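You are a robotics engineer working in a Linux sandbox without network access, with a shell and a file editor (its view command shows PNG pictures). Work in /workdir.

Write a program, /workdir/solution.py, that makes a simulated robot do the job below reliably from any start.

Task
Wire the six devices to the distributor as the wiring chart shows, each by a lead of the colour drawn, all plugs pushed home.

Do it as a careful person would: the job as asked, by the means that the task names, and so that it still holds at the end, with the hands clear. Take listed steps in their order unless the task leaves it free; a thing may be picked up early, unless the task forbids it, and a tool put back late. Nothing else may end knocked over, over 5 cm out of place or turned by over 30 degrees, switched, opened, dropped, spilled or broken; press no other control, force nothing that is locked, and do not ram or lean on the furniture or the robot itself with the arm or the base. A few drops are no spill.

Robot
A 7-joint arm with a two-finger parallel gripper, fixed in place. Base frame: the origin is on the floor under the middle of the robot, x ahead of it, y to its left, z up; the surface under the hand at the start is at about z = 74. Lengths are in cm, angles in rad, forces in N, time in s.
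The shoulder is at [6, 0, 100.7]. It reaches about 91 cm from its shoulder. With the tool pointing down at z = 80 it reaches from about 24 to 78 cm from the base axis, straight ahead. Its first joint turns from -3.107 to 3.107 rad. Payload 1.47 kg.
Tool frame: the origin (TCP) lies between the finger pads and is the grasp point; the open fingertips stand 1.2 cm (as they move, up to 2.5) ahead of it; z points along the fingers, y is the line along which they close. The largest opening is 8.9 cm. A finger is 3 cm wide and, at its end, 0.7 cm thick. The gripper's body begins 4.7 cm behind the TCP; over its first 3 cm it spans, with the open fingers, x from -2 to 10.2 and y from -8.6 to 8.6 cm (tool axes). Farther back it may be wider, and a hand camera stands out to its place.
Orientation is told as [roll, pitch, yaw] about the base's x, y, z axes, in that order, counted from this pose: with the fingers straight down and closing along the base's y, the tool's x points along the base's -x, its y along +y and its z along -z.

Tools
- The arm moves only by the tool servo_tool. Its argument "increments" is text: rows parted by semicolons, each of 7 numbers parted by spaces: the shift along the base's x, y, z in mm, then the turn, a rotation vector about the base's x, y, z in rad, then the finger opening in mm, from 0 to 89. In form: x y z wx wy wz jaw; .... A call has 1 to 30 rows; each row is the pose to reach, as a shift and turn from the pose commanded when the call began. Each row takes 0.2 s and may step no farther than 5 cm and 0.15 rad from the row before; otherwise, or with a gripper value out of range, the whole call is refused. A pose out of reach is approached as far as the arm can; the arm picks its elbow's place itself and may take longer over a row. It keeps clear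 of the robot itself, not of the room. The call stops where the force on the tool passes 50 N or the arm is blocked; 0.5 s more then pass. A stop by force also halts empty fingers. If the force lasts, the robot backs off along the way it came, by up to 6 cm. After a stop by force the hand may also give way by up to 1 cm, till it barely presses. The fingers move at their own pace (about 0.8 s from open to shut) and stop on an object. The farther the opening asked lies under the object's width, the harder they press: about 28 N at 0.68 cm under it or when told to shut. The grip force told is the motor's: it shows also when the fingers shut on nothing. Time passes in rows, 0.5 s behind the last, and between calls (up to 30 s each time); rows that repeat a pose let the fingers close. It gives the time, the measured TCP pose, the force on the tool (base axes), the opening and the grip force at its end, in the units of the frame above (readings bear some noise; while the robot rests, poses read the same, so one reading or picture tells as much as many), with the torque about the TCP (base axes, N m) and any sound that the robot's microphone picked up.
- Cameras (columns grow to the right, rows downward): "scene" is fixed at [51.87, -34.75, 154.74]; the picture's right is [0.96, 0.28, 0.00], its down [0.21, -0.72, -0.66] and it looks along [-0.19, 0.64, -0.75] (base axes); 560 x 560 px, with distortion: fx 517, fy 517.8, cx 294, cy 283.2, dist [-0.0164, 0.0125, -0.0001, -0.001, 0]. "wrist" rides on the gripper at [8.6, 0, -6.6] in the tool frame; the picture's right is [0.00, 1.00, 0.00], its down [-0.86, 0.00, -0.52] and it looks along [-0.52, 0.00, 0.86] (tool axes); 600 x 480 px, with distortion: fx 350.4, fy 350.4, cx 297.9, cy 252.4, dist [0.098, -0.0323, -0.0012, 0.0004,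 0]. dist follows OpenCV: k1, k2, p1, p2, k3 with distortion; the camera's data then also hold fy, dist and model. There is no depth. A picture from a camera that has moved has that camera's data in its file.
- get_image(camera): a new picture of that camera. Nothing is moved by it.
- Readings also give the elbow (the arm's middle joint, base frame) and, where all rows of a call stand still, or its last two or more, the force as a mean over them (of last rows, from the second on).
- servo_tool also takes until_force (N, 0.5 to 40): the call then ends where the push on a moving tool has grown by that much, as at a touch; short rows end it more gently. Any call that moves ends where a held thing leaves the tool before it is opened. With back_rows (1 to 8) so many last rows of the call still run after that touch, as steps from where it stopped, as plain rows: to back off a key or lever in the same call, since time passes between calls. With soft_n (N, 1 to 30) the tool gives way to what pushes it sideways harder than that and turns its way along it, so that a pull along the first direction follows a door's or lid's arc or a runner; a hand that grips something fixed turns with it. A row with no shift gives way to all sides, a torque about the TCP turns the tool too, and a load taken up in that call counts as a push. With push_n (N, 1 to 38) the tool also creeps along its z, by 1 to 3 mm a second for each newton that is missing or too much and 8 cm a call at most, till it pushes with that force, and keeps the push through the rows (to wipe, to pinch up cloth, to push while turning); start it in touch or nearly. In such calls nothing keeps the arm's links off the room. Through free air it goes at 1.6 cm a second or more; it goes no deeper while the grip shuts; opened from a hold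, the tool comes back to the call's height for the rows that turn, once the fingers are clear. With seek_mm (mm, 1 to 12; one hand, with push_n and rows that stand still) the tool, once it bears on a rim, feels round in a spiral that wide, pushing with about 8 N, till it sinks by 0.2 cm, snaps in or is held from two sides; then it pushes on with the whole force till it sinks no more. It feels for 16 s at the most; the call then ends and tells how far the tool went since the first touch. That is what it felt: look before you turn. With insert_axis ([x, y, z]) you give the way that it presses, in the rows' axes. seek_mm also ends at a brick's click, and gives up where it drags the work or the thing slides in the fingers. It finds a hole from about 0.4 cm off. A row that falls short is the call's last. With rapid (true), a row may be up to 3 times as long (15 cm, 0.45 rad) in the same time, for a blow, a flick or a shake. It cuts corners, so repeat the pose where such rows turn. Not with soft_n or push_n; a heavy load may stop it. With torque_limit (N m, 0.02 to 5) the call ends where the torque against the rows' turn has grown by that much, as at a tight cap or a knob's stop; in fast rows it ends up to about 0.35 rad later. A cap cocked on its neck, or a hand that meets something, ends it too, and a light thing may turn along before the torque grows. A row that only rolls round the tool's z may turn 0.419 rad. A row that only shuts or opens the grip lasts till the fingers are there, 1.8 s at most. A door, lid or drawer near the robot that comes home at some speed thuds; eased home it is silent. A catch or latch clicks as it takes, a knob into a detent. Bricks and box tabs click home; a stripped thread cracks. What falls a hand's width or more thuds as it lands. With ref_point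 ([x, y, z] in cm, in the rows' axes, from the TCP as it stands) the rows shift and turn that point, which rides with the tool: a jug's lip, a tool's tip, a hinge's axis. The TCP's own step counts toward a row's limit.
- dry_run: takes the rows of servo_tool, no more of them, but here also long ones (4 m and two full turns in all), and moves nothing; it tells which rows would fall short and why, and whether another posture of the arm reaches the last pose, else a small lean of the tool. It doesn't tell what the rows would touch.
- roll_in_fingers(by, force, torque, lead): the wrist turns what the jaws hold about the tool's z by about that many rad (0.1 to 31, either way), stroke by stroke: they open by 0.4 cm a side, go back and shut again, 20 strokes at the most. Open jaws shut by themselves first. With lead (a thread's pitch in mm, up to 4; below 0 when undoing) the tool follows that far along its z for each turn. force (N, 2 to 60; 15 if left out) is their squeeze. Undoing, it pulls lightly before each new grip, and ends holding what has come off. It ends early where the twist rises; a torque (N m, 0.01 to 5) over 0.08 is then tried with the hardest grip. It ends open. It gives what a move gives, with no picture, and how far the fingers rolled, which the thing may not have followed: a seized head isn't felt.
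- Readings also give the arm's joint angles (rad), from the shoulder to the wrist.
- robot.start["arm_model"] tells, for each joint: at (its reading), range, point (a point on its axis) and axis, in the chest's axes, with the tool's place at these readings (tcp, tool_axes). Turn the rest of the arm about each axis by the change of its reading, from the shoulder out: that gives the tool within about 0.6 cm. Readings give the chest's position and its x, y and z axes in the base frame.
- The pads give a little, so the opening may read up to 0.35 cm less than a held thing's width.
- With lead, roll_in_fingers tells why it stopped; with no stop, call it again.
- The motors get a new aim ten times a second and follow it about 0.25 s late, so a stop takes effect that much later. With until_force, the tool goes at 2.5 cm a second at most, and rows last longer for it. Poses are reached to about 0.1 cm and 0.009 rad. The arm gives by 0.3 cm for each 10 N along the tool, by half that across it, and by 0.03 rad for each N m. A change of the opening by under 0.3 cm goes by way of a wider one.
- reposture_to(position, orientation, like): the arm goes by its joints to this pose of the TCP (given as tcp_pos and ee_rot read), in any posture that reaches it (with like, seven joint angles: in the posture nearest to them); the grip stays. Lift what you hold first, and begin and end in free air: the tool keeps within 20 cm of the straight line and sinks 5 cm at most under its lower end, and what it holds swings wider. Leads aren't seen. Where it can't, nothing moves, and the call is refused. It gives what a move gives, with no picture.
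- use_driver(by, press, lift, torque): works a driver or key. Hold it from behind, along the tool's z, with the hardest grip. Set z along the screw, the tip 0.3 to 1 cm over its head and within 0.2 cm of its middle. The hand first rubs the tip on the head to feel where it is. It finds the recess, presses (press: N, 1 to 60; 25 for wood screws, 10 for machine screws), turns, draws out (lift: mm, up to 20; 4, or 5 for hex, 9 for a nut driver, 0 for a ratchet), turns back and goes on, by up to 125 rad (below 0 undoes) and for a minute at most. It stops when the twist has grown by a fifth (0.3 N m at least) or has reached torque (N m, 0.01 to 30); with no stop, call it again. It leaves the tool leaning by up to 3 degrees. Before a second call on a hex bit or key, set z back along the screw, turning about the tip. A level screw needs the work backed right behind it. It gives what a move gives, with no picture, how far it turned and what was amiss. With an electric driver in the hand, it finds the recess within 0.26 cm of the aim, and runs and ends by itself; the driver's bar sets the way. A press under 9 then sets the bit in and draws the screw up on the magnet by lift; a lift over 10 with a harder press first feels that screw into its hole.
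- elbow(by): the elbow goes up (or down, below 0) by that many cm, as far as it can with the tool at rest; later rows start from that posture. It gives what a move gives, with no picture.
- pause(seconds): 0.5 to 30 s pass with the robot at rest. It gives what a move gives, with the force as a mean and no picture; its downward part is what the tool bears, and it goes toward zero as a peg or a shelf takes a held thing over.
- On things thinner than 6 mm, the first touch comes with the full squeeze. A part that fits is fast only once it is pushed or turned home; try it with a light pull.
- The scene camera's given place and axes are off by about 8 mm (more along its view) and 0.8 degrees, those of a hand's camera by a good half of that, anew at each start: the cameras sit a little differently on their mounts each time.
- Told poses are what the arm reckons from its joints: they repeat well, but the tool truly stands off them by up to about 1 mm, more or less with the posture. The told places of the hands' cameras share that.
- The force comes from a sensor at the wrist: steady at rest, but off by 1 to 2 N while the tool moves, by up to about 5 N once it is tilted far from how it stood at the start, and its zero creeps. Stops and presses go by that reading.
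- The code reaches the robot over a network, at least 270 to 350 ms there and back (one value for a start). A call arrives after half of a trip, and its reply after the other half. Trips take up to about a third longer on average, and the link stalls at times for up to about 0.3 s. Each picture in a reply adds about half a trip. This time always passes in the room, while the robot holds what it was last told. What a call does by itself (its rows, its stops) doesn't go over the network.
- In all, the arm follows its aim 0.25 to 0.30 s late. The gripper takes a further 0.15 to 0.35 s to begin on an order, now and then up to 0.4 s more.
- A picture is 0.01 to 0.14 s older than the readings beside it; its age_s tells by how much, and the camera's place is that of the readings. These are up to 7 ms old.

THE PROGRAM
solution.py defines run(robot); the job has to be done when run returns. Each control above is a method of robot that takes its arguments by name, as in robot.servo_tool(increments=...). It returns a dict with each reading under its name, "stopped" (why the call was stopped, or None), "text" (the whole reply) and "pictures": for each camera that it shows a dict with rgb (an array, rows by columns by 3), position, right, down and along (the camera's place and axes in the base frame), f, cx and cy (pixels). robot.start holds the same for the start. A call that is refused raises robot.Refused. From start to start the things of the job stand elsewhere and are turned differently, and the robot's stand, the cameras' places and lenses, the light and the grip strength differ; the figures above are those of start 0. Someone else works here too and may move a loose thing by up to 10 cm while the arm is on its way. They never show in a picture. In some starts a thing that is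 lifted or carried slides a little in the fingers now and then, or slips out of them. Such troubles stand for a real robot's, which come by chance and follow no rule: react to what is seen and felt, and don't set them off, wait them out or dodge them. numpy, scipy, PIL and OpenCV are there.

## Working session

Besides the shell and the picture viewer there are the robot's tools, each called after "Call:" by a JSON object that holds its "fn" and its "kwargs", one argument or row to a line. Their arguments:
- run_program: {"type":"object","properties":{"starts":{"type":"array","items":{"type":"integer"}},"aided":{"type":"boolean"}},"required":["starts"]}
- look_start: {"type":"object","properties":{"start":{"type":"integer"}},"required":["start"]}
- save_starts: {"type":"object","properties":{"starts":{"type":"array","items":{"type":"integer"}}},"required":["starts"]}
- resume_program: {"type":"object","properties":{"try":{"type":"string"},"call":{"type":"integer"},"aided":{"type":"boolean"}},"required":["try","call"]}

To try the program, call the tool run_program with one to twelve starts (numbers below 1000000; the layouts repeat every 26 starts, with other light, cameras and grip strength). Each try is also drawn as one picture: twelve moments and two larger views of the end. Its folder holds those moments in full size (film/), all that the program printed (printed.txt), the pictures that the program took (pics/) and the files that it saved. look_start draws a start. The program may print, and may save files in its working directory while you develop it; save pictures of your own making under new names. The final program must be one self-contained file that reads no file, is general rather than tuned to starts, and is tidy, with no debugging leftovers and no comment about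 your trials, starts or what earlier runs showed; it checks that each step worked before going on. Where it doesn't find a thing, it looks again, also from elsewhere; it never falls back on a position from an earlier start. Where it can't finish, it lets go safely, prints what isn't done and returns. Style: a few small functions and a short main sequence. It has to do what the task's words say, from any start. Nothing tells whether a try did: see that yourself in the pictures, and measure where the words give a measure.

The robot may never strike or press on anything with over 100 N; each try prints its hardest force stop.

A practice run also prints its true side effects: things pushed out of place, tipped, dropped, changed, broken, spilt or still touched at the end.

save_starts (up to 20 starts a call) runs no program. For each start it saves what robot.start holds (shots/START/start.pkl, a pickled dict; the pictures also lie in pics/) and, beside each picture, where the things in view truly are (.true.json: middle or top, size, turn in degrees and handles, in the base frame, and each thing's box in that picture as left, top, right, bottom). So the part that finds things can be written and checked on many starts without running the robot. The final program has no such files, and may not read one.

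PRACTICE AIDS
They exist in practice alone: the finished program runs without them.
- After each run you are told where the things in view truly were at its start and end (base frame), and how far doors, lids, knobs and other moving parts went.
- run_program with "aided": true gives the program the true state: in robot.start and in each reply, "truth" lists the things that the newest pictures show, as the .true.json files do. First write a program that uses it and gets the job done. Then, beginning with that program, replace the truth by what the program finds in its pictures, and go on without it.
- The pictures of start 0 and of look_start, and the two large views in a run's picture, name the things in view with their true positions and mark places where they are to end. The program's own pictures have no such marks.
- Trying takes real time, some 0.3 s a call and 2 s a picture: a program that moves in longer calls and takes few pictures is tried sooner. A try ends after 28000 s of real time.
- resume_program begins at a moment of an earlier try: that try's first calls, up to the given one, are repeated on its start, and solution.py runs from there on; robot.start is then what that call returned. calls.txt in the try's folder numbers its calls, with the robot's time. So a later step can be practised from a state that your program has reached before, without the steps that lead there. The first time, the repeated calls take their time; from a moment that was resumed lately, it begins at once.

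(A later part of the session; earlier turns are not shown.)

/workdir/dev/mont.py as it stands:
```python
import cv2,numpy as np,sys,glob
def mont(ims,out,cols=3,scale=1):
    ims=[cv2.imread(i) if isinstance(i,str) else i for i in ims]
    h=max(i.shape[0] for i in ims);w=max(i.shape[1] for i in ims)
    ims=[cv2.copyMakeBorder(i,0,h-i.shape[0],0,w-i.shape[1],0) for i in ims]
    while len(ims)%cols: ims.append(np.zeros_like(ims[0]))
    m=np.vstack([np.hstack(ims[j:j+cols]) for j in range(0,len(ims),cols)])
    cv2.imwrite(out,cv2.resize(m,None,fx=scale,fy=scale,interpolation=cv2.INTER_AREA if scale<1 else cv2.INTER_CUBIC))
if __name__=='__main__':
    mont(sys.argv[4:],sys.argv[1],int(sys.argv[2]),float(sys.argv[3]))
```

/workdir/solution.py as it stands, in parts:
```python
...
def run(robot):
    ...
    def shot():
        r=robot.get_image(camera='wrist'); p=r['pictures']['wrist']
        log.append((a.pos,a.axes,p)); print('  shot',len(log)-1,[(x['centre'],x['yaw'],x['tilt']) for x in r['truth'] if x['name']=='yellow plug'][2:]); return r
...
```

```bash
cd /workdir; cut -c1-700 runs/005_start21/printed.txt; F=(runs/005_start21/pics/*wrist.png); python3 dev/mont.py tmp/m0.png 4 .75 ${F[@]:1:16}
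```

```text
move [47.77 10.46 92.3 ] 2.9 [47.78, 10.32, 92.34] [0.002, -0.002, 0.84] [0.2, 0.4, -0.1] 8.88 0.0 []
[-0.325, -0.093, 0.557, 2.26, 0.061, 0.962, 2.494]
  shot 0 [([48.9, -26.7, 74.7], -90.0, 90), ([49.1, -34.3, 74.7], -90.0, 90)]
move [46.93 14.2  89.04] 7.1 [46.9, 14.3, 88.96] [-0.003, 0.302, 1.745] [-0.1, -0.1, 0.1] 8.88 0.1 []
[-0.192, 0.051, 0.663, 2.229, -0.384, 0.997, 2.101]
  shot 1 [([48.9, -26.7, 74.7], -90.0, 90), ([49.1, -34.3, 74.7], -90.0, 90)]
move [ 52.99   4.   114.1 ] 12.8 [53.03, 4.12, 114.1] [0.004, 0.82, -3.14] [0.1, -0.1, -0.2] 8.88 0.0 []
[0.178, -0.555, -0.068, 2.426, -0.258, 0.464, 0.286]
  shot 2 [([48.9, -26.7, 74.7], -90.0, 90), ([49.1, -34.3, 74.7], -90.0, 90)]
move [41.12  4.   94.2 ] 17.6 [41.15, 3.95, 94.24] [0.002, 0.452, 3.142] [0.1, -0.3, -0.3] 8.88 0.0 []
[0.194, -0.689, -0.075, 2.873, -0.211, 0.517, 0.288]
  shot 3 [([48.9, -26.7, 74.7], -90.0, 90), ([49.1, -34.3, 74.7], -90.0, 90)]
move [46.93 -6.2  89.04] 22.8 [46.9, -6.28, 89.03] [-0.002, 0.304, -1.743] [-0.2, -0.1, -0.2] 8.88 0.0 []
[1.124, -0.298, -1.37, 2.356, 0.003, 0.869, -1.635]
  shot 4 [([48.9, -26.7, 74.7], -90.0, 90), ([49.1, -34.3, 74.7], -90.0, 90)]
move [47.77  9.54 92.3 ] 27.0 [47.81, 9.54, 92.3] [0.0, 0.002, -0.843] [0.7, -0.1, 0.0] 8.88 0.1 []
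[1.337, -0.183, -1.077, 2.265, -0.192, 0.974, -1.922]
  shot 5 [([48.9, -26.7, 74.7], -90.0, 90), ([49.1, -34.3, 74.7], -90.0, 90)]
move [ 38.71  32.   103.04] 33.1 [38.74, 31.96, 102.96] [0.0, 0.3, -3.138] [0.1, -0.2, -0.3] 8.88 0.1 []
[1.005, -0.223, -0.124, 2.159, -0.3, 1.03, 1.014]
  shot 6 [([48.9, -26.7, 74.7], -90.0, 90), ([49.1, -34.3, 74.7], -90.0, 90)]
move [ 38.71   4.   103.04] 37.3 [38.7, 3.97, 102.94] [0.0, 0.298, -3.136] [0.3, -0.1, -0.1] 8.88 0.0 []
[0.798, -0.881, -0.478, 2.56, -0.532, 1.161, 0.581]
  shot 7 [([48.9, -26.7, 74.7], -90.0, 90), ([49.1, -34.3, 74.7], -90.0, 90)]
move [ 38.71 -24.   103.04] 41.7 [38.66, -24.04, 103.07] [0.002, 0.302, -3.142] [-0.2, -0.1, -0.2] 8.88 0.2 []
[0.653, -1.019, -0.977, 2.293, -0.782, 1.281, -0.019]
  shot 8 [([48.9, -26.7, 74.7], -90.0, 90), ([49.1, -34.3, 74.7], -90.0, 90)]
repost 46.2 [38.69, -24.05, 103.12] [0.006, 0.302, 3.14] [-0.1, -0.1, 0.1] 8.88 0.0 []
{'stopped': None, 'text': 'time_s: 46.2\ntcp_pos: [38.69, -24.05, 103.12]\nee_rot: [0.006, 0.302, 3.14]\ncontact_force: [-0.1, -0.1, 0.1]\nmoment: [0.02, -0.01, 0.0]\nfinger_gap: 8.88\ngripper_force: 0.0\njoint angles: [-0.665, -0.429, -0.054, 2.347, 0.201, 0.998, -0.806]\nelbow: [0.0, 4.4, 129.5]\nchest position: [0.01, -0.01, 100.68]\nchest axes: [[1.0, 0.0, 0.0], [0.0, 1.0, 0.0], [0.0, 0.0, 1.0]]', 'time_s': 46.2, 'tcp_pos': [38.69, -24.05, 103.12], 'ee_rot': [0.006, 0.302, 3.14], 'contact_force': [-0.1, -0.1, 0.1], 'moment': [0.02, -0.01, 0.0], 'finger_gap': 8.88, 'gripper_force': 0.0, 'joint angles': [-0.665, -0.429, -0.054, 2.347, 0.201, 0.998, -0.806], 'elbow': [0.0, 4.4, 129.5], 'che
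{'stopped': None, 'text': 'would fall short: row 1 (row 1: the arm is stretched; short by 2.1 cm and 0.0 rad; no clear posture reaches the last pose from here; it does with the tool turned by [0.0, -0.524, 0.0] rad about the base axes)', 'would fall short': 'row 1 (row 1: the arm is stretched; short by 2.1 cm and 0.0 rad; no clear posture reaches the last pose from here; it does with the tool turned by [0.0, -0.524, 0.0] rad about the base axes)', 'truth': [{'name': 'yellow lead', 'centre': [35.6, 18.8, 74.4], 'corners': [[28.1, 17.8, 74.2], [30.3, 13.3, 74.2], [45.5, 19.9, 74.9], [42.9, 27.0, 74.7]], 'top_z': 74.9}, {'name': 'yellow plug', 'centre': [45.0, 28.4, 74.7], 'size': [1.5, 1.5, 5.
move [ 42.71 -22.7   81.04] 48.6 [42.68, -22.69, 81.04] [0.0, 0.297, -3.14] [0.2, 0.1, -0.1] 8.88 0.0 []
[-0.511, 0.058, -0.042, 2.573, 0.555, 0.297, -1.068]
  shot 9 [([48.9, -26.7, 74.7], -90.0, 90), ([49.1, -34.3, 74.7], -90.0, 90)]
move [ 42.71 -30.7   81.04] 52.0 [42.69, -30.75, 80.93] [-0.003, 0.302, -3.142] [0.3, -0.1, -0.2] 8.88 0.0 []
[-0.618, 0.195, -0.103, 2.377, 0.586, 0.403, -1.243]
  shot 10 [([48.9, -26.7, 74.7], -90.0, 90), ([49.1, -34.3, 74.7], -90.0, 90)]
move [ 48.5 -26.7  80.6] 55.8 [48.57, -26.73, 80.62] [-0.002, 0.0, -3.142] [-0.2, 0.3, 0.0] 2.21 0.2 []
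  shot 11 [([48.9, -26.7, 74.7], -90.0, 90), ([49.1, -34.3, 74.7], -90.0, 90)]
move [ 48.5 -26.7  77.2] 58.2 [48.41, -26.58, 77.16] [-0.002, 0.0, -3.142] [-0.1, 0.1, -0.1] 2.21 0.1 []
move [ 48.5 -26.7  75.6] 60.8 [48.44, -26.65, 76.55] [-0.002, 0.003, -3.141] [-1.5, 0.6, 0.5] 2.21 0.0 []
move [ 48.5  -26.7   76.67] 61.9 [48.61, -26.72, 76.68] [0.007, 0.0, -3.14] [0.2, -0.1, 0.0] 2.21 0.1 []
move [ 48.61 -26.72  76.68] 63.5 [48.6, -26.76, 76.69] [-0.005, -0.003, -3.14] [0.3, -0.1, 0.6] 1.49 28.0 []
  shot 12 [([48.9, -26.7, 74.8], -90.0, 90), ([49.1, -34.3, 74.7], -90.0, 90)]
off [-3.05  0.    1.94]
move [ 48.6  -26.76  81.69] 65.3 [48.5, -26.76, 81.65] [0.002, -0.003, -3.142] [-0.3, 0.0, -0.2] 1.49 27.7 []
  shot 13 [([48.9, -26.7, 79.7], -90.0, 90), ([49.1, -34.4, 74.8], -90.0, 90)]
[-0.46 -0.21 -0.03]    tip rel [ 0.06 -0.26  0.02] [-0.3, -0.3, 0.0]
[-0.55 -0.16 -0.01]    tip rel [ 0.05 -0.18 -0.03] [-1.0, 0.1, 0.0]
[-0.5  -0.07  0.08]    tip rel [ 0.17 -0.01  0.01] [-1.0, 2.4, 0.5]
[-0.49 -0.22  0.  ]    tip rel [ 0.03 -0.29  0.01] [-0.4, 0.1, -0.1]
[-0.47  0.03  0.  ]    tip rel [0.48 0.02 0.02] [2.7, -0.7, -1.3]
[-0.59 -0.01 -0.01]    tip rel [0.12 0.   0.02] [0.2, 0.0, -0.1]
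[-0.46  0.03  0.01]    tip rel [0.51 0.   0.02] [2.7, -0.7, -1.4]
[-0.63  0.11  0.  ]    tip rel [ 0.09  0.09 -0.02] [-0.2, -0.4, -0.1]
[-0.5   0.21 -0.02]    tip rel [ 0.36  0.03 -0.01] [0.5, -3.8, -1.1]
[-0.5   0.4  -0.02]    tip rel [0.03 0.36 0.03] [-0.3, -0.6, 0.1]
[-0.47  0.29 -0.02]    tip rel [ 0.05  0.25 -0.05] [-0.3, 0.2, 0.0]
[-0.51 -0.02 -0.21]    tip rel [ 0.06 -0.01 -0.26] [-0.6, -0.3, -0.2]
[-0.55  0.04 -0.14]    tip rel [ 0.14  0.01 -0.07] [0.0, 0.2, 2.0]
[-0.53  0.03 -0.22]    tip rel [ 0.09 -0.04 -0.27] [0.2, -0.3, -0.2]
[-0.52  0.07 -0.13]    tip rel [ 0.19  0.01 -0.1 ] [0.1, -0.3, 0.0]
[-0.51  0.06 -0.03]    tip rel [ 0.44  0.04 -0.12] [2.5, -0.9, -2.6]
[-0.61  0.01  0.1 ]    tip rel [ 0.43  0.02 -0.05] [0.3, -0.4, -3.0]
[-0.6  -0.04  0.21]    tip rel [ 0.08 -0.03  0.17] [0.3, -0.3, -0.3]
[-0.44 -0.01  0.1 ]    tip rel [0.17 0.01 0.05] [0.5, -0.4, -2.7]
[-0.48  0.04  0.2 ]    tip rel [ 0.1  -0.04  0.19] [0.0, 0.1, -0.2]
[-0.48  0.1   0.28]    tip rel [0.35 0.02 0.08] [-0.8, -1.7, -4.4]
[-0.49  0.04  0.37]    tip rel [0.05 0.   0.38] [-0.3, 0.3, -0.5]
  shot 14 [([55.3, -23.0, 79.4], -90.0, 89), ([51.6, -35.8, 74.8], -110.0, 90)]
move [ 54.49 -22.85  80.94] 202.5 [54.51, -22.86, 81.0] [-0.003, 0.0, -3.14] [0.3, 0.0, 0.0] 1.49 28.6 []
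move [ 56.01 -22.86  81.  ] 204.6 [55.13, -23.03, 81.03] [-0.002, -0.002, 3.138] [-0.2, -1.9, -0.6] 1.49 27.5 []
seek 208.4 [56.2, -23.05, 81.08] [-0.005, -0.038, -3.136] [-1.0, -1.3, -0.1] 1.49 27.9 ['heard: snap', 'stopped in row 3: it sank and bears again, or is held from two sides; the commanded pose is now the measured one']
   tip rel [1.21 0.   0.14] {'stopped': 'stopped in row 3: it sank and bears again, or is held from two sides; the commanded pose is now the measured one', 'time_s': 208.4, 'tcp_pos': [56.2, -23.05, 81.08], 'ee_rot': [-0.005, -0.038, -3.136], 'contact_force': [-1.0, -1.3, -0.1], 'mean force': [-7.44, -1.04, 1.92], 'moment': [-0.08, -0.1, -0.04], 'finger_gap': 1.49, 'gripper_force': 27.9, 'joint angles': [-0.283, 0.496, -0.162, 1.843, 0.087, 0.848, -0.49], 'elbow': [23.49, -6.01, 124.0], "joints allow a turn about the tool's z of": [4.014, -3.142], 'the tool went since the first touch': [0.66, -0.04, 0.07], 'chest position': [0.01, -0.01, 100.68], 'chest axes': [[1.0, 0.0, 0.0], [0.0, 1.0, 0.
  shot 15 [([56.4, -23.0, 79.1], -90.0, 87), ([51.6, -35.8, 74.8], -110.0, 90)]
pull 210.4 [56.2, -23.06, 81.07] [-0.005, -0.037, -3.136] [2.5, -0.7, -1.5] 1.49 27.6 []
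pull 211.9 [56.19, -23.05, 81.07] [-0.004, -0.033, -3.136] [7.7, -2.0, -3.8] 1.49 28.5 []
pull 213.4 [56.05, -23.03, 81.08] [-0.002, -0.031, -3.136] [9.8, -3.1, -4.9] 1.49 28.3 []
pull 215.1 [55.9, -23.03, 81.1] [-0.002, -0.031, -3.136] [9.7, -3.1, -4.6] 1.49 28.0 []
pull 216.5 [55.26, -23.04, 81.12] [-0.005, -0.039, -3.136] [0.2, -0.5, 0.6] 1.49 27.9 ['heard: pop']
pull 218.0 [55.05, -23.02, 81.11] [-0.005, -0.04, -3.136] [0.3, -0.1, -0.1] 1.49 27.7 []
pull 219.5 [54.85, -23.04, 81.08] [-0.005, -0.04, -3.136] [0.4, -0.1, -0.2] 1.49 27.8 []
  shot 16 [([55.1, -23.0, 79.1], -90.0, 87), ([51.7, -35.8, 74.8], -110.0, 90)]
move [ 54.49 -23.05  81.24] 221.2 [54.49, -23.1, 81.28] [0.0, 0.003, 3.138] [0.5, -0.1, -0.4] 1.49 28.1 []
move [ 55.99 -23.1   81.28] 223.5 [55.14, -23.06, 81.07] [-0.002, -0.007, -3.14] [0.6, 0.2, -3.0] 1.49 27.7 []
seek 233.9 [56.19, -22.9, 81.06] [0.054, -0.022, 3.133] [-1.8, 0.5, -0.9] 1.49 27.4 ['heard: snap', 'stopped in row 3: it sank and bears again, or is held from two sides; the commanded pose is now the measured one']
   tip rel [1.2  0.15 0.12] {'stopped': 'stopped in row 3: it sank and bears again, or is held from two sides; the commanded pose is now the measured one', 'time_s': 233.9, 'tcp_pos': [56.19, -22.9, 81.06], 'ee_rot': [0.054, -0.022, 3.133], 'contact_force': [-1.8, 0.5, -0.9], 'mean force': [-7.54, -1.07, -0.99], 'moment': [0.0, 0.02, 0.03], 'finger_gap': 1.49, 'gripper_force': 27.4, 'joint angles': [-0.241, 0.473, -0.185, 1.892, 0.035, 0.784, -0.422], 'elbow': [23.2, -5.2, 124.39], "joints allow a turn about the tool's z of": [4.014, -3.316], 'the tool went since the first touch': [0.6, 0.14, 0.0], 'chest position': [0.01, -0.01, 100.68], 'chest axes': [[1.0, 0.0, 0.0], [0.0, 1.0, 0.0], [0.0
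  shot 17 [([56.4, -23.0, 79.1], -91.0, 87), ([51.7, -35.8, 74.8], -111.0, 90)]
pull 236.1 [56.18, -22.9, 81.06] [0.056, -0.021, 3.133] [3.1, -0.2, -1.3] 1.49 28.3 []
pull 237.6 [56.17, -22.9, 81.05] [0.056, -0.016, 3.133] [7.9, -1.8, -3.7] 1.49 27.9 []
pull 239.1 [56.01, -22.89, 81.07] [0.056, -0.016, 3.133] [9.3, -1.6, -4.2] 1.49 27.8 []
pull 240.5 [55.83, -22.89, 81.06] [0.058, -0.016, 3.133] [9.4, -2.3, -4.6] 1.49 27.5 []
pull 242.0 [55.26, -22.89, 81.08] [0.054, -0.023, 3.131] [-0.1, -0.3, 0.5] 1.49 28.7 ['heard: pop']
pull 243.5 [55.02, -22.86, 81.09] [0.054, -0.023, 3.131] [0.3, 0.0, -0.1] 1.49 28.5 []
pull 244.9 [54.82, -22.92, 81.04] [0.054, -0.023, 3.131] [0.5, 0.1, -0.1] 1.49 27.7 []
  shot 18 [([55.1, -23.0, 79.1], -91.0, 87), ([51.8, -35.9, 74.8], -111.0, 90)]
move [ 54.49 -23.3   80.69] 246.7 [54.48, -23.35, 80.68] [0.002, 0.002, 3.142] [-0.1, 0.2, -0.2] 1.49 28.1 []
move [ 55.98 -23.35  80.68] 248.9 [55.07, -23.3, 80.6] [0.002, 0.0, 3.142] [0.0, -0.2, -0.2] 1.49 27.9 []
seek 257.1 [56.24, -23.07, 81.12] [-0.014, -0.049, -3.135] [-1.3, 0.0, 0.3] 1.49 27.7 ['heard: snap', 'stopped in row 3: it sank and bears again, or is held from two sides; the commanded pose is now the measured one']
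   tip rel [ 1.25 -0.02  0.18] {'stopped': 'stopped in row 3: it sank and bears again, or is held from two sides; the commanded pose is now the measured one', 'time_s': 257.1, 'tcp_pos': [56.24, -23.07, 81.12], 'ee_rot': [-0.014, -0.049, -3.135], 'contact_force': [-1.3, 0.0, 0.3], 'mean force': [-7.68, 0.7, 0.35], 'moment': [0.04, -0.04, -0.01], 'finger_gap': 1.49, 'gripper_force': 27.7, 'joint angles': [-0.29, 0.504, -0.155, 1.826, 0.087, 0.869, -0.492], 'elbow': [23.7, -6.07, 123.91], "joints allow a turn about the tool's z of": [4.014, -3.142], 'the tool went since the first touch': [1.15, 0.26, 0.51], 'chest position': [0.01, -0.01, 100.68], 'chest axes': [[1.0, 0.0001, 0.0], [-0.0001, 1
  shot 19 [([56.4, -23.0, 79.1], -90.0, 86), ([51.8, -35.9, 74.8], -113.0, 90)]
pull 259.1 [56.23, -23.07, 81.11] [-0.012, -0.046, -3.134] [2.9, -0.2, -1.3] 1.49 27.3 []
pull 260.6 [56.22, -23.06, 81.11] [-0.01, -0.042, -3.135] [8.1, -1.9, -3.7] 1.49 27.5 []
pull 262.1 [56.11, -23.07, 81.11] [-0.011, -0.04, -3.133] [9.6, -1.9, -4.3] 1.49 28.2 []
pull 263.6 [55.89, -23.07, 81.12] [-0.011, -0.04, -3.135] [9.8, -2.3, -4.6] 1.49 28.2 []
pull 265.1 [55.26, -23.08, 81.15] [-0.014, -0.051, -3.135] [-0.1, -0.8, 0.9] 1.49 28.2 ['heard: pop']
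pull 266.5 [55.1, -23.03, 81.07] [-0.014, -0.051, -3.135] [0.3, -0.2, -0.2] 1.49 27.5 []
pull 268.0 [54.91, -23.09, 81.07] [-0.014, -0.051, -3.135] [0.4, 0.0, -0.2] 1.49 27.8 []
pull 269.5 [54.7, -23.05, 81.07] [-0.014, -0.051, -3.135] [0.4, -0.2, -0.2] 1.49 27.7 []
  shot 20 [([54.9, -23.0, 79.1], -90.0, 86), ([51.8, -35.9, 74.8], -113.0, 90)]
```

View /workdir/tmp/m0.png

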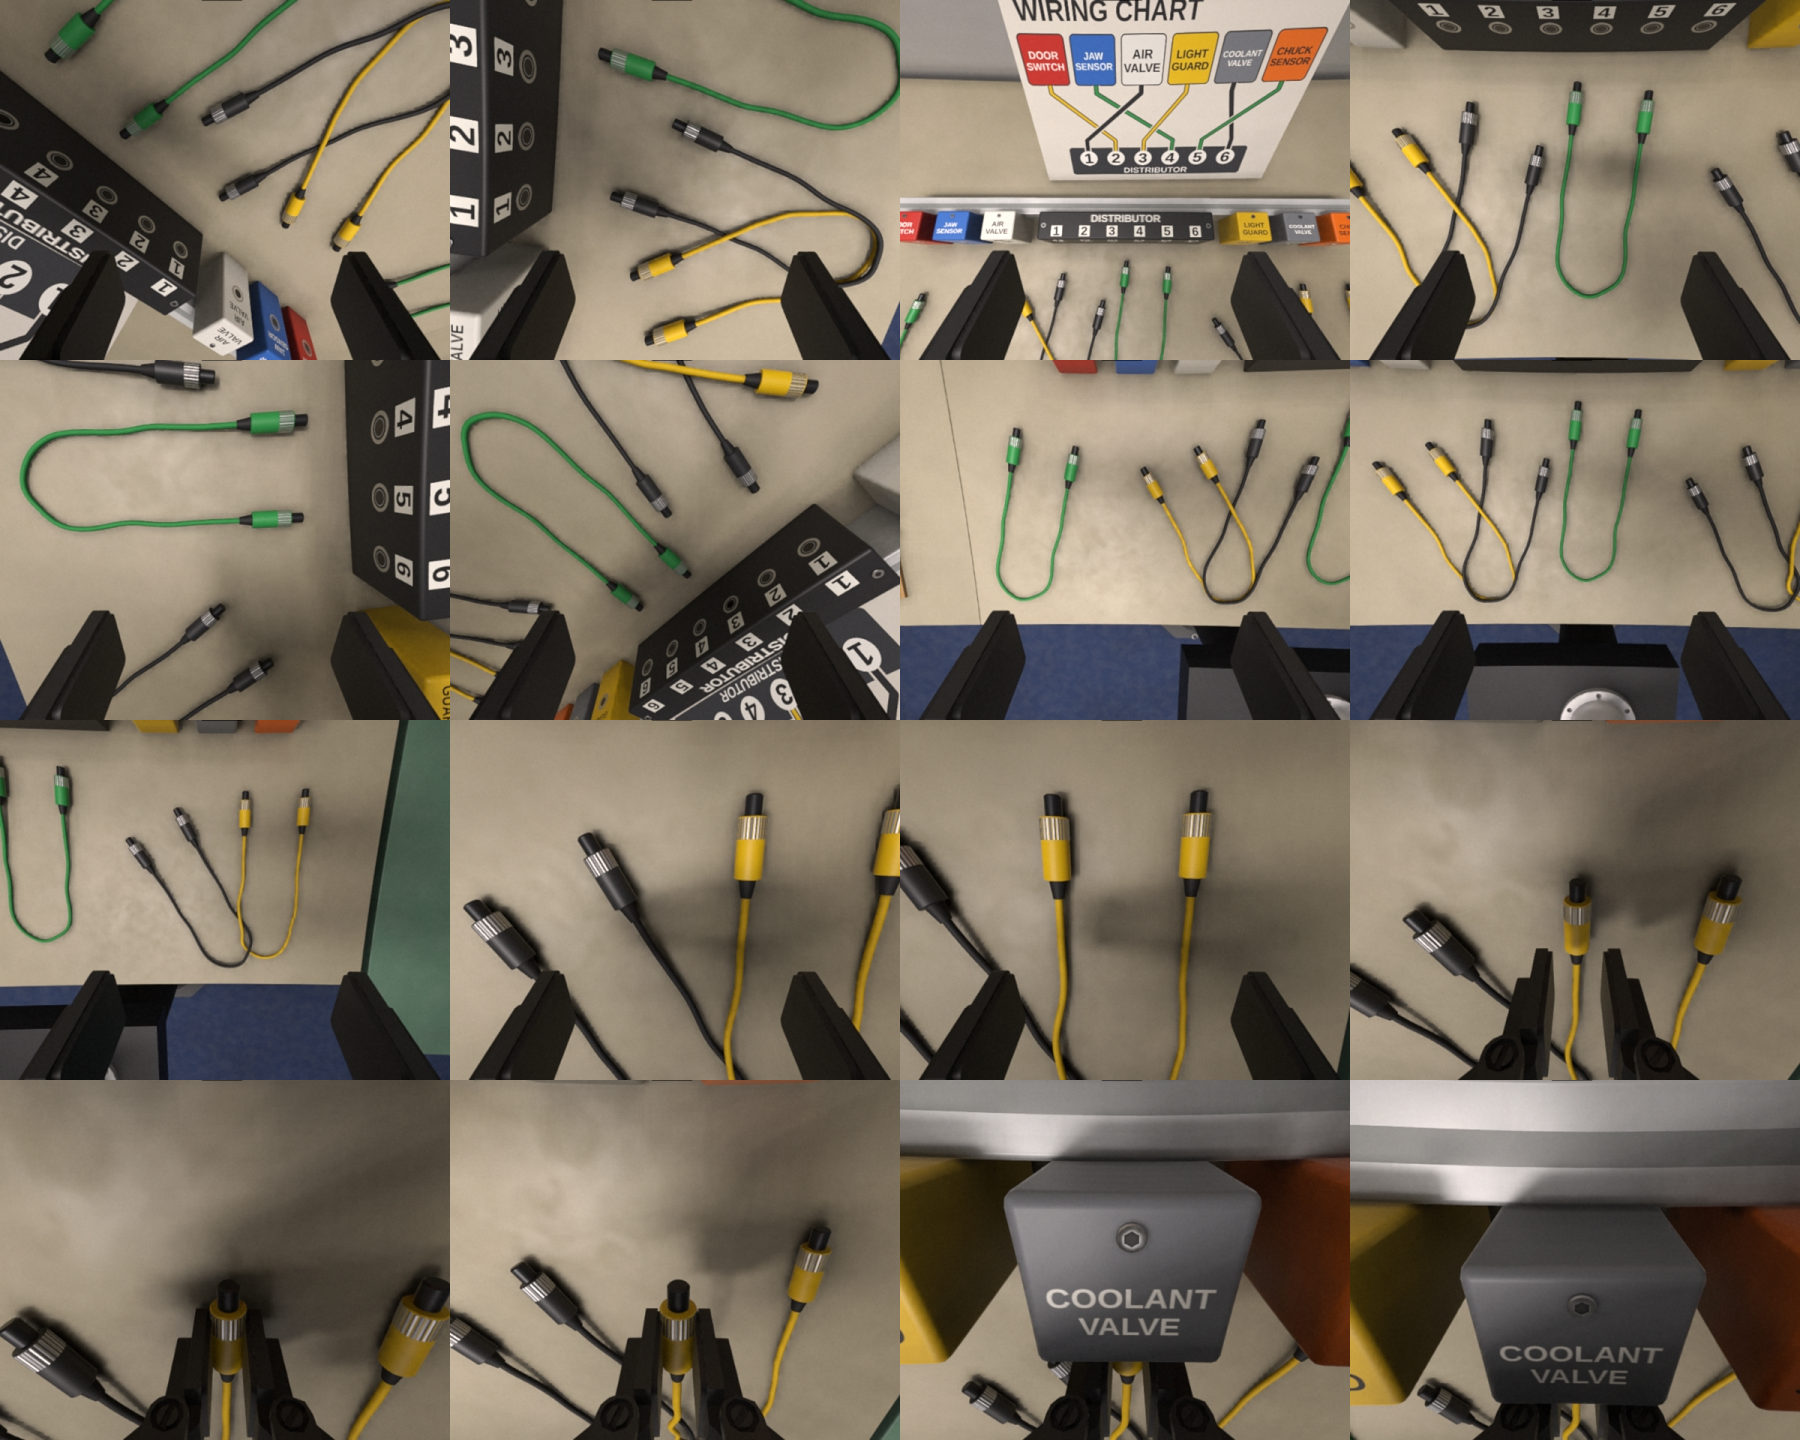

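```bash
cd /workdir; mkdir -p src; cat > src/a_core.py <<'EOF'
"""Wire six devices to the distributor as the wiring chart shows.

Lengths are in cm. Work is done in the bench frame: its origin is on the bench under the middle
of the distributor's face, x points into the sockets, y to the left along the rail, z up.
"""
from dataclasses import dataclass, field, replace
from itertools import combinations, permutations, product

import cv2
import numpy as np
from scipy.optimize import least_squares, linear_sum_assignment
from scipy.spatial.transform import Rotation

X, Y, Z = np.eye(3)
COLOURS = ("yellow", "green", "black")

# The rail, from left to right: three devices, the distributor's six ports, three devices.
SOCKETS = np.array([[0, y, 5.0] for y in (34, 27, 20, 11, 6.6, 2.2, -2.2, -6.6, -11, -20, -27, -34)])
DEVICES, PORTS = [0, 1, 2, 9, 10, 11], [3, 4, 5, 6, 7, 8]
RING_RADII = (0.5, 0.72, 1.0)
RAIL_TOP = 9.0
BENCH_Z = 74.0

# A plug is a black nose, a knurled ring, a coloured body and a black sleeve on its cable.
PLUG_HALF, PLUG_RADIUS, NOSE = 2.75, 0.75, 1.1
CABLE_LENGTH = 36.0

# The hand, in the tool frame.
CAMERA_AT = np.array([8.65, 0, -6.7])
FINGER_END, FINGER_HALF = 2.5, 1.5
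WIDE, NARROW, SHUT = 8.9, 2.2, 0.0


class Failed(Exception):
    """A step did not work."""


def unit(v):
    return v / np.linalg.norm(v, axis=-1, keepdims=True)


def wrap(angle):
    return (angle + np.pi) % (2 * np.pi) - np.pi


def turned(heading, rise=0.0, roll=0.0):
    """Axes whose x points along the heading and rises, rolled about the level heading."""
    return Rotation.from_euler("ZXY", [heading, roll, -rise]).as_matrix()


def tool_axes(angles):
    """The tool's axes for (heading, tilt, lean): fingers down, camera towards the heading."""
    return turned(*angles) @ np.diag([1.0, -1.0, -1.0])


def grid(origin, rows, row_axis, columns, column_axis):
    return origin + rows[:, None, None] * row_axis + columns[None, :, None] * column_axis


# ---------------------------------------------------------------- camera and arm

class View:
    """A picture, placed in a frame (x, y, z, yaw) and corrected for the camera's mount."""

    def __init__(self, picture, frame, mount=np.zeros(6)):
        self.picture = picture
        self.rgb = picture["rgb"]
        told = np.stack([picture["right"], picture["down"], picture["along"]], axis=1)
        to_frame = turned(frame[3]).T
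        self.position = to_frame @ (picture["position"] + told @ mount[:3] - frame[:3])
        self.axes = to_frame @ told @ Rotation.from_rotvec(mount[3:]).as_matrix()

    def project(self, points):
        lens = self.picture
        local = (points - self.position) @ self.axes
        x, y = np.moveaxis(local[..., :2] / np.maximum(local[..., 2:], 0.1), -1, 0)
        k1, k2, p1, p2, k3 = lens.get("dist", np.zeros(5))
        r2 = np.minimum(x * x + y * y, 1.5)
        gain = 1 + r2 * (k1 + r2 * (k2 + r2 * k3))
        u = x * gain + 2 * p1 * x * y + p2 * (r2 + 2 * x * x)
        v = y * gain + 2 * p2 * x * y + p1 * (r2 + 2 * y * y)
        return np.stack([lens["cx"] + lens["f"] * u, lens["cy"] + lens.get("fy", lens["f"]) * v], -1)

    def shows(self, points, margin=10):
        pixel = self.project(points)
        return ((pixel > margin) & (pixel < np.array(self.rgb.shape[1::-1]) - margin)).all(-1)

    def sample(self, image, points):
        """The values of an image of this view at a two-dimensional array of points."""
        return cv2.remap(image, self.project(points).astype(np.float32), None, cv2.INTER_LINEAR)


class Arm:
    """The robot, driven and read in the bench frame."""

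    def __init__(self, robot):
        self.robot = robot
        self.reading = robot.start
        self.frame = np.array([0, 0, BENCH_Z, 0])
        self.mount = np.zeros(6)
        self.jaw = WIDE
        self.sounds = ""
        self.aim = self.measured()
        self.base_shoulder = np.add(self.reading["chest position"], self.reading["arm_model"]["point"][1])
        x, y, _ = self.aim[0] - self.base_shoulder
        unwound = np.arctan2(y, x) - self.reading["joint angles"][6]
        heading = np.arctan2(self.aim[1][1, 0], self.aim[1][0, 0])
        self.base_angles = np.array([unwound + wrap(heading - unwound), 0, 0])

    def measured(self):
        turn = Rotation.from_euler("xyz", self.reading["ee_rot"]).as_matrix()
        return np.array(self.reading["tcp_pos"], float), turn @ np.diag([-1.0, 1.0, -1.0])

    def to_bench(self, point):
        return (point - self.frame[:3]) @ turned(self.frame[3])

    @property
    def position(self):
        return self.to_bench(self.measured()[0])

    @property
    def axes(self):
        return turned(self.frame[3]).T @ self.measured()[1]

    @property
    def angles(self):
        return self.base_angles - X * self.frame[3]

    @property
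    def shoulder(self):
        return self.to_bench(self.base_shoulder)

    @property
    def force(self):
        return np.array(self.reading["contact_force"]) @ turned(self.frame[3])

    @property
    def gap(self):
        return self.reading["finger_gap"]

    def note(self, reading, aim):
        """Take in a reply; tell whether the call ran to its end."""
        self.reading = reading
        self.sounds += " " + str(reading.get("heard", ""))
        arrived = not reading["stopped"] and np.linalg.norm(self.measured()[0] - aim[0]) < 1.0
        self.aim = aim if arrived else self.measured()
        return arrived

    def servo(self, poses, **options):
        rows = [[*(10 * (position - self.aim[0])),
                 *Rotation.from_matrix(axes @ self.aim[1].T).as_rotvec(), 10 * self.jaw]
                for position, axes in poses]
        text = "; ".join(" ".join(f"{value:.4f}" for value in row) for row in rows)
        return self.note(self.robot.servo_tool(increments=text, **options), poses[-1])

    def move(self, position, angles=None, step=4.0, **options):
        """Go straight to a pose, by `step` a row; tell whether the tool got there."""
        start, first = self.aim[0], self.base_angles
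        shift = self.frame[:3] + turned(self.frame[3]) @ position - start
        turn = np.zeros(3) if angles is None else angles - self.angles
        count = int(max(np.linalg.norm(shift) / step, np.abs(turn).sum() / 0.13)) + 1
        parts = np.arange(1, count + 1) / count
        for chunk in np.array_split(parts, (count + 21) // 22):
            if not self.servo([(start + t * shift, tool_axes(first + t * turn)) for t in chunk], **options):
                heading, lean, dip = Rotation.from_matrix(self.aim[1] * [1, -1, -1]).as_euler("ZXY")
                near = first[0] + chunk.mean() * turn[0]
                self.base_angles = np.array([near + wrap(heading - near), -dip, lean])
                return False
        self.base_angles = first + turn
        return True

    def shift(self, by, **options):
        return self.move(self.to_bench(self.aim[0]) + by, **options)

    def grip(self, opening):
        self.jaw = opening
        self.servo([self.aim] * 2)

    def unwind(self):
        """Go back to the plain elbow-up posture if the arm has drifted from it."""
        joints = self.reading["joint angles"]
        if abs(joints[2]) < 0.6 and abs(joints[4]) < 1.0 and joints[5] > 0:
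            return
        x, y, _ = self.aim[0] - self.base_shoulder
        bearing = float(np.arctan2(y, x))
        like = [bearing, 0, 0, 2, 0, 1, float(wrap(bearing - self.base_angles[0]))]
        try:
            self.note(self.robot.reposture_to(position=self.reading["tcp_pos"], like=like,
                                              orientation=self.reading["ee_rot"]), self.measured())
        except self.robot.Refused:
            self.note(self.robot.elbow(by=30), self.aim)

    def picture(self):
        """A picture from the hand, once it has come to rest."""
        self.servo([self.aim])
        return View(self.robot.get_image(camera="wrist")["pictures"]["wrist"], self.frame, self.mount)

    def look_from(self, eye, angles):
        self.move(eye - tool_axes(angles) @ CAMERA_AT, angles)
        return self.picture()


# ---------------------------------------------------------------- the rail

def vivid_masks(rgb):
    """Masks of what is red, orange, yellow, blue and dark."""
    hue, saturation, value = cv2.split(cv2.cvtColor(cv2.GaussianBlur(rgb, (0, 0), 1), cv2.COLOR_RGB2HSV))
    hue = (hue + 20.0) % 180 - 20
    level = np.percentile(value, 70)
    vivid = (saturation > 120) & (value > 0.4 * level)
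    masks = [vivid & (hue > low) & (hue <= high) for low, high in ((-10, 5), (5, 17), (17, 35), (98, 118))]
    return np.dstack(masks + [(value < 0.5 * level) & (saturation < 110)])


def spot_rail(view):
    """The bench frame to a few cm, from the scene camera: a dark box between coloured ones."""
    masks = cv2.GaussianBlur(vivid_masks(view.rgb).astype(np.float32), (0, 0), 1.5)
    colours, dark = masks[..., :4].copy(), masks[..., 4].copy()
    places = grid(BENCH_Z * Z, np.arange(-90.0, 90), X, np.arange(-90.0, 90), Y)
    places = places[(view.sample(dark, places + 5 * Z) > 0.3) & (np.hypot(*places.T[:2]).T < 90)]
    corners = np.array([[0.3, 1.5, 1], [0.3, -1.5, 1], [3.8, 1.5, RAIL_TOP], [3.8, -1.5, RAIL_TOP]])
    model = (SOCKETS[:, None] * Y + corners).reshape(-1, 3)
    best, frame = 2.5, None
    for yaw in np.arange(-np.pi, np.pi, 0.02):
        facing = places[places @ turned(yaw)[:, 0] > 35]
        if len(facing):
            points = facing[:, None] + model @ turned(yaw).T
            devices = view.sample(colours, points).reshape(-1, 12, 4, 4).mean(2)[:, DEVICES]
            box = view.sample(dark, points).reshape(-1, 12, 4)[:, PORTS]
            score = devices.max(1).sum(1) + 2 * box.mean((1, 2))
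            if score.max() > best:
                best, frame = score.max(), np.append(facing[score.argmax()], yaw)
    return frame


def find_ring(view, near):
    """The pixel at the middle of the socket's ring near a point of the rail's face, or None."""
    step, span, half = 0.05, 56, 24
    ticks = np.arange(-span, span + 1) * step
    patch = view.sample(view.rgb, grid(near, ticks, Z, ticks, Y)).astype(np.float32)
    patch = cv2.GaussianBlur(patch, (0, 0), 1)
    edges = ((cv2.Sobel(patch, -1, 1, 0) + 1j * cv2.Sobel(patch, -1, 0, 1)) ** 2).sum(2)
    edges /= np.sqrt(np.abs(edges)) + 1e-6
    offset = (ticks[None] + 1j * ticks[:, None])[span - half:span + half + 1, span - half:span + half + 1]
    rings = sum(np.exp(-0.5 * ((np.abs(offset) - radius) / 0.06) ** 2) for radius in RING_RADII)
    pair = [np.dstack([z.real, z.imag]).astype(np.float32)
            for z in (edges, rings * np.exp(2j * np.angle(offset)))]
    score = cv2.resize(cv2.matchTemplate(*pair, cv2.TM_CCORR_NORMED), None, fx=5, fy=5,
                       interpolation=cv2.INTER_CUBIC)
    _, best, _, peak = cv2.minMaxLoc(score)
    y, z = ((np.array(peak) - 2) / 5 + half - span) * step
    return view.project(near + y * Y + z * Z) if best > 0.5 else None


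def sight_sockets(view, shift=np.zeros(3)):
    """(picture, socket, pixel) for each socket found in a view."""
    found = [(view.picture, index, find_ring(view, place))
             for index, place in enumerate(SOCKETS + shift) if view.shows(place, 15)]
    return [sighting for sighting in found if sighting[2] is not None]


def fit_frame(arm, sightings):
    """Fit the bench frame and the hand camera's mount to sockets; give the typical miss in pixels."""
    def misses(values):
        views = {id(picture): picture for picture, _, _ in sightings}
        views = {key: View(picture, values[:4], values[4:]) for key, picture in views.items()}
        pixels = [views[id(picture)].project(SOCKETS[index]) - pixel for picture, index, pixel in sightings]
        return np.concatenate(pixels + [values[4:7], 60 * values[7:], values[2:3] - BENCH_Z])

    fit = least_squares(misses, np.append(arm.frame, arm.mount), loss="soft_l1", x_scale="jac")
    arm.frame, arm.mount = fit.x[:4], fit.x[4:]
    return np.median(np.abs(fit.fun))


def locate_rail(arm):
    """Find the sockets, and the camera's true mount, by looking at them from all round."""
    for attempt in range(4):
        frame = spot_rail(View(arm.robot.get_image(camera="scene")["pictures"]["scene"], np.zeros(4)))
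        if frame is None:
            arm.move(arm.shoulder + turned(0.4 * (-1) ** attempt) @ unit(arm.position - arm.shoulder) * 32
                     + 15 * Z)
            continue
        arm.frame, arm.mount = frame, np.zeros(6)
        side = np.sign(arm.angles[0])
        view = arm.look_from([-20, 3 * attempt * (-1) ** attempt, 32 + attempt], [2.3 * side, 0, 0])
        sightings = max((sight_sockets(view, np.array([x, y, 0]))
                         for x, y in product((0, -1.5, 1.5, -3, 3, -5, 5), (0, -2, 2, -4, 4, -6, 6))), key=len)
        if len(sightings) < 5:
            continue
        fit_frame(arm, sightings)
        for eye, angles in (([-11, -4 * side, 24], [1.4 * side, 0.3, 0]),
                            ([-11, 26 * side, 27], [0, 0.5, 0]),
                            ([-11, 0, 30], [0, 0.45, 0]),
                            ([-16, 0, 26], [-2.3 * side, 0, 0]),
                            ([-11, 4 * side, 24], [-1.4 * side, 0.3, 0]),
                            ([-11, -26 * side, 27], [0, 0.5, 0])):
            arm.unwind()
            sightings += sight_sockets(arm.look_from(eye, angles))
            miss = fit_frame(arm, sightings)
        if miss < 1.0 and len({index for _, index, _ in sightings}) >= 11:
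            return sightings
    raise Failed("the rail with its sockets was not found")


EOF
cat > dev/collect.py <<'EOF'
import pickle
def run(robot):
    np.set_printoptions(precision=3,suppress=True,linewidth=200)
    arm=Arm(robot); truth={}
    gi=robot.get_image
    def get(**k):
        r=gi(**k)
        for t in r.get('truth',[]):
            if 'plug' in t['name']: truth[(t['name'],tuple(t['centre']))]=t
        r['pictures'][k['camera']]['truth']=r.get('truth')
        return r
    robot.get_image=get
    f0=spot_rail(View(robot.start['pictures']['scene'],np.zeros(4)))
    s=locate_rail(arm)
    print(f0-arm.frame,arm.frame,arm.mount,len(s),round(fit_frame(arm,s),2),arm.shoulder)
    D=dict(sight=s,frame=arm.frame,mount=arm.mount)
    arm.unwind()
    D['chart']=arm.look_from([-3,-2,52],[0,.85,0]).picture
    print(arm.reading['joint angles'],arm.reading['stopped'])
    D['survey']=[]
    for y in (30,0,-28):
        D['survey'].append(arm.look_from([-11,y,38],[0,.3,0]).picture);arm.unwind()
    D['close']=[]
    T=[t for t in truth.values()]
    P=np.array([arm.to_bench(t['centre']) for t in T])
    d=np.sort(np.linalg.norm(P[:,None]-P[None],axis=2)+100*(np.linalg.norm(P[:,None]-P[None],axis=2)<.5),1)[:,0]
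    for k in np.argsort(d)[:4]:
        h=wrap(np.radians(T[k]['yaw']+90)-arm.frame[3]);R=turned(h)
        D['close'].append((T[k],[arm.look_from(P[k]+R@[4.5,y,16],[h,0.05,0]).picture for y in (-4,4)]))
        if arm.reading['stopped']: print(arm.reading['text'].split('\n')[12:])
    D['truth']=T
    pickle.dump(D,open('data.pkl','wb'))
EOF
cat src/a_core.py dev/collect.py > solution.py; df -h /workdir
```

```text
Filesystem      Size  Used Avail Use% Mounted on
/dev/vda        252G  1.6G   80G   2% /
```

Call:
{"fn": "run_program", "kwargs": {
  "starts": [27,28,30,38],
  "aided": true
}}

```text
start 27: the program ran to its end; ended at 82 s after 59 calls; force stops 0; side effects: none; picture: runs/006_start27/film.png
truly, at the start (base frame, cm): yellow lead middle [23.3, 45.4, 74.3]; yellow plug middle [30.2, 55.6, 74.7], turned -56.0 degrees; yellow plug middle [35.8, 50.3, 74.7], turned -52.0 degrees; green lead middle [11.1, 40.3, 74.3]; green plug middle [11.4, 53.2, 74.7], turned -19.0 degrees; green plug middle [18.4, 51.0, 74.8], turned -18.0 degrees; black lead middle [38.4, 15.9, 74.3]; black plug middle [46.6, 25.9, 74.7], turned -56.0 degrees; black plug middle [50.8, 19.6, 74.7], turned -56.0 degrees; yellow lead middle [55.7, 11.1, 74.3]; yellow plug middle [60.6, 23.1, 74.7], turned -39.0 degrees; yellow plug middle [66.5, 18.3, 74.7], turned -39.0 degrees; black lead middle [36.8, 33.3, 75.0]; black plug middle [41.4, 45.1, 74.7], turned -38.0 degrees; black plug middle [47.4, 40.3, 74.7], turned -38.0 degrees; green lead middle [28.9, 28.6, 74.3]
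truly, at the end (base frame, cm): yellow lead middle [23.3, 45.4, 74.3]; yellow plug middle [30.2, 55.6, 74.7], turned -56.0 degrees; yellow plug middle [35.8, 50.3, 74.7], turned -52.0 degrees; green lead middle [11.1, 40.3, 74.3]; black lead middle [38.4, 15.9, 74.3]; black plug middle [46.6, 25.9, 74.7], turned -56.0 degrees; black plug middle [50.8, 19.6, 74.7], turned -56.0 degrees; yellow lead middle [55.7, 11.1, 74.3]; yellow plug middle [60.6, 23.1, 74.7], turned -39.0 degrees; yellow plug middle [66.5, 18.3, 74.7], turned -39.0 degrees; black lead middle [36.8, 33.3, 75.0]; black plug middle [41.4, 45.1, 74.7], turned -38.0 degrees; black plug middle [47.4, 40.3, 74.7], turned -38.0 degrees; green lead middle [28.9, 28.6, 74.3]; green plug middle [37.0, 38.7, 74.7], turned -56.0 degrees; green plug middle [41.2, 32.3, 74.7], turned -56.0 degrees
[-0.387 -0.783 -0.086 -0.006] [52.387 43.783 74.086  0.784] [ 0.194 -0.156  0.47  -0.     0.002 -0.001] 35 0.19 [-63.763   1.752  26.604]
[0.454, -0.119, 0.255, 2.037, 0.204, 0.377, -0.218] None

start 28: the program ran to its end; ended at 90 s after 62 calls; force stops 0; side effects: none; picture: runs/006_start28/film.png
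truly, at the start (base frame, cm): yellow lead middle [23.2, 41.3, 74.4]; yellow plug middle [30.4, 51.4, 74.7], turned -51.0 degrees; yellow plug middle [34.3, 47.7, 74.7], turned -47.0 degrees; green lead middle [18.1, 43.3, 74.7]; green plug middle [17.5, 56.8, 74.7], turned -10.0 degrees; green plug middle [23.6, 53.9, 74.8], turned -5.0 degrees; black lead middle [43.1, 17.4, 74.5]; black plug middle [55.0, 23.1, 74.7], turned -78.0 degrees; black plug middle [55.6, 15.4, 74.7], turned -83.0 degrees; yellow lead middle [66.4, -0.6, 74.3]; yellow plug middle [70.5, 11.6, 74.7], turned -35.0 degrees; yellow plug middle [76.7, 7.2, 74.7], turned -35.0 degrees; black lead middle [25.0, 37.4, 74.4]; black plug middle [31.2, 48.3, 74.7], turned -50.0 degrees; black plug middle [37.1, 43.2, 74.7], turned -50.0 degrees; green lead middle [40.8, 21.9, 74.3]
truly, at the end (base frame, cm): yellow lead middle [23.2, 41.3, 74.4]; yellow plug middle [30.4, 51.4, 74.7], turned -51.0 degrees; yellow plug middle [34.3, 47.7, 74.7], turned -47.0 degrees; green lead middle [18.1, 43.3, 74.7]; green plug middle [17.5, 56.8, 74.7], turned -10.0 degrees; green plug middle [23.6, 53.9, 74.8], turned -5.0 degrees; black lead middle [43.1, 17.4, 74.5]; black plug middle [55.0, 23.1, 74.7], turned -78.0 degrees; black plug middle [55.6, 15.4, 74.7], turned -83.0 degrees; yellow lead middle [66.4, -0.6, 74.3]; black lead middle [25.0, 37.4, 74.4]; black plug middle [31.2, 48.3, 74.7], turned -50.0 degrees; black plug middle [37.1, 43.2, 74.7], turned -50.0 degrees; green lead middle [40.8, 21.9, 74.3]; green plug middle [43.1, 34.4, 74.7], turned -26.0 degrees; wiring chart middle [61.0, 58.9, 87.3], turned -49.0 degrees
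[ 1.349 -0.333  0.081 -0.009] [48.651 40.333 73.919  0.787] [-0.209 -0.095  0.01   0.004  0.001  0.01 ] 36 0.21 [-58.676   1.739  26.791]
[0.679, -0.284, 0.031, 2.21, 0.18, 0.372, -0.211] None

start 30: the program ran to its end; ended at 91 s after 62 calls; force stops 0; side effects: none; picture: runs/006_start30/film.png
truly, at the start (base frame, cm): yellow lead middle [16.1, 36.7, 74.4]; yellow plug middle [22.6, 48.1, 74.7], turned -43.0 degrees; yellow plug middle [27.5, 42.3, 74.7], turned -48.0 degrees; green lead middle [15.0, 38.2, 74.3]; green plug middle [19.4, 49.8, 74.7], turned -45.0 degrees; green plug middle [26.0, 45.8, 74.7], turned -37.0 degrees; black lead middle [36.9, 9.3, 74.4]; black plug middle [39.8, 21.9, 74.7], turned -29.0 degrees; black plug middle [46.2, 18.2, 74.8], turned -33.0 degrees; yellow lead middle [54.6, -6.4, 74.3]; yellow plug middle [56.2, 6.4, 74.7], turned -25.0 degrees; yellow plug middle [63.1, 3.2, 74.7], turned -24.0 degrees; black lead middle [25.8, 32.6, 74.3]; black plug middle [35.6, 41.1, 74.7], turned -67.0 degrees; black plug middle [38.6, 34.1, 74.7], turned -66.0 degrees; green lead middle [44.8, 17.4, 74.3]
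truly, at the end (base frame, cm): yellow lead middle [16.1, 36.7, 74.4]; yellow plug middle [22.6, 48.1, 74.7], turned -43.0 degrees; yellow plug middle [27.5, 42.3, 74.7], turned -48.0 degrees; green lead middle [15.0, 38.2, 74.3]; green plug middle [19.4, 49.8, 74.7], turned -45.0 degrees; green plug middle [26.0, 45.8, 74.7], turned -37.0 degrees; black lead middle [36.9, 9.3, 74.4]; black plug middle [39.8, 21.9, 74.7], turned -29.0 degrees; black plug middle [46.2, 18.2, 74.8], turned -33.0 degrees; yellow lead middle [54.6, -6.4, 74.3]; yellow plug middle [56.2, 6.4, 74.7], turned -25.0 degrees; yellow plug middle [63.1, 3.2, 74.7], turned -24.0 degrees; black lead middle [25.8, 32.6, 74.3]; black plug middle [35.6, 41.1, 74.7], turned -67.0 degrees; black plug middle [38.6, 34.1, 74.7], turned -66.0 degrees; green lead middle [44.8, 17.4, 74.3]
[ 0.146 -0.363 -0.108  0.013] [48.854 40.363 74.108  0.785] [-0.362  0.672 -0.278  0.005  0.002  0.003] 36 0.14 [-58.843   1.765  26.612]
[0.667, -0.279, 0.042, 2.197, 0.185, 0.38, -0.215] None

start 38: the program ran to its end; ended at 92 s after 62 calls; force stops 0; side effects: none; picture: runs/006_start38/film.png
truly, at the start (base frame, cm): yellow lead middle [25.9, 23.9, 74.2]; yellow plug middle [29.3, 36.3, 74.7], turned -32.0 degrees; yellow plug middle [35.6, 32.3, 74.7], turned -32.0 degrees; green lead middle [17.0, 45.3, 74.3]; green plug middle [27.5, 52.7, 74.7], turned -72.0 degrees; green plug middle [29.9, 45.5, 74.7], turned -72.0 degrees; black lead middle [44.5, 8.2, 74.3]; black plug middle [46.4, 21.1, 74.8], turned -24.0 degrees; black plug middle [53.1, 17.7, 74.7], turned -26.0 degrees; yellow lead middle [63.6, 8.5, 74.3]; yellow plug middle [74.3, 15.7, 74.7], turned -73.0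 degrees; yellow plug middle [76.5, 8.5, 74.7], turned -73.0 degrees; black lead middle [45.8, 23.6, 74.4]; black plug middle [49.4, 35.1, 74.7], turned -40.0 degrees; black plug middle [57.0, 31.8, 74.7], turned -38.0 degrees; green lead middle [45.7, 20.7, 74.3]
truly, at the end (base frame, cm): yellow lead middle [25.9, 23.9, 74.2]; yellow plug middle [35.6, 32.3, 74.7], turned -32.0 degrees; green lead middle [17.0, 45.3, 74.3]; green plug middle [27.5, 52.7, 74.7], turned -72.0 degrees; black lead middle [44.5, 8.2, 74.3]; black plug middle [46.4, 21.1, 74.8], turned -24.0 degrees; black plug middle [53.1, 17.7, 74.7], turned -26.0 degrees; yellow lead middle [63.6, 8.5, 74.3]; yellow plug middle [74.3, 15.7, 74.7], turned -73.0 degrees; yellow plug middle [76.5, 8.5, 74.7], turned -73.0 degrees; black lead middle [45.8, 23.6, 74.4]; black plug middle [49.4, 35.1, 74.7], turned -40.0 degrees; black plug middle [57.0, 31.8, 74.7], turned -38.0 degrees; green lead middle [45.7, 20.7, 74.3]; green plug middle [52.0, 31.9, 74.7], turned -47.0 degrees; green plug middle [57.2, 26.4, 74.7], turned -47.0 degrees
[ 1.046  1.563 -0.204 -0.007] [55.954 40.437 74.204  0.785] [ 0.289 -0.114  0.747  0.002 -0.001  0.001] 35 0.21 [-63.917   6.722  26.506]
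[0.281, -0.093, 0.335, 1.991, 0.37, 0.421, -0.428] None
```

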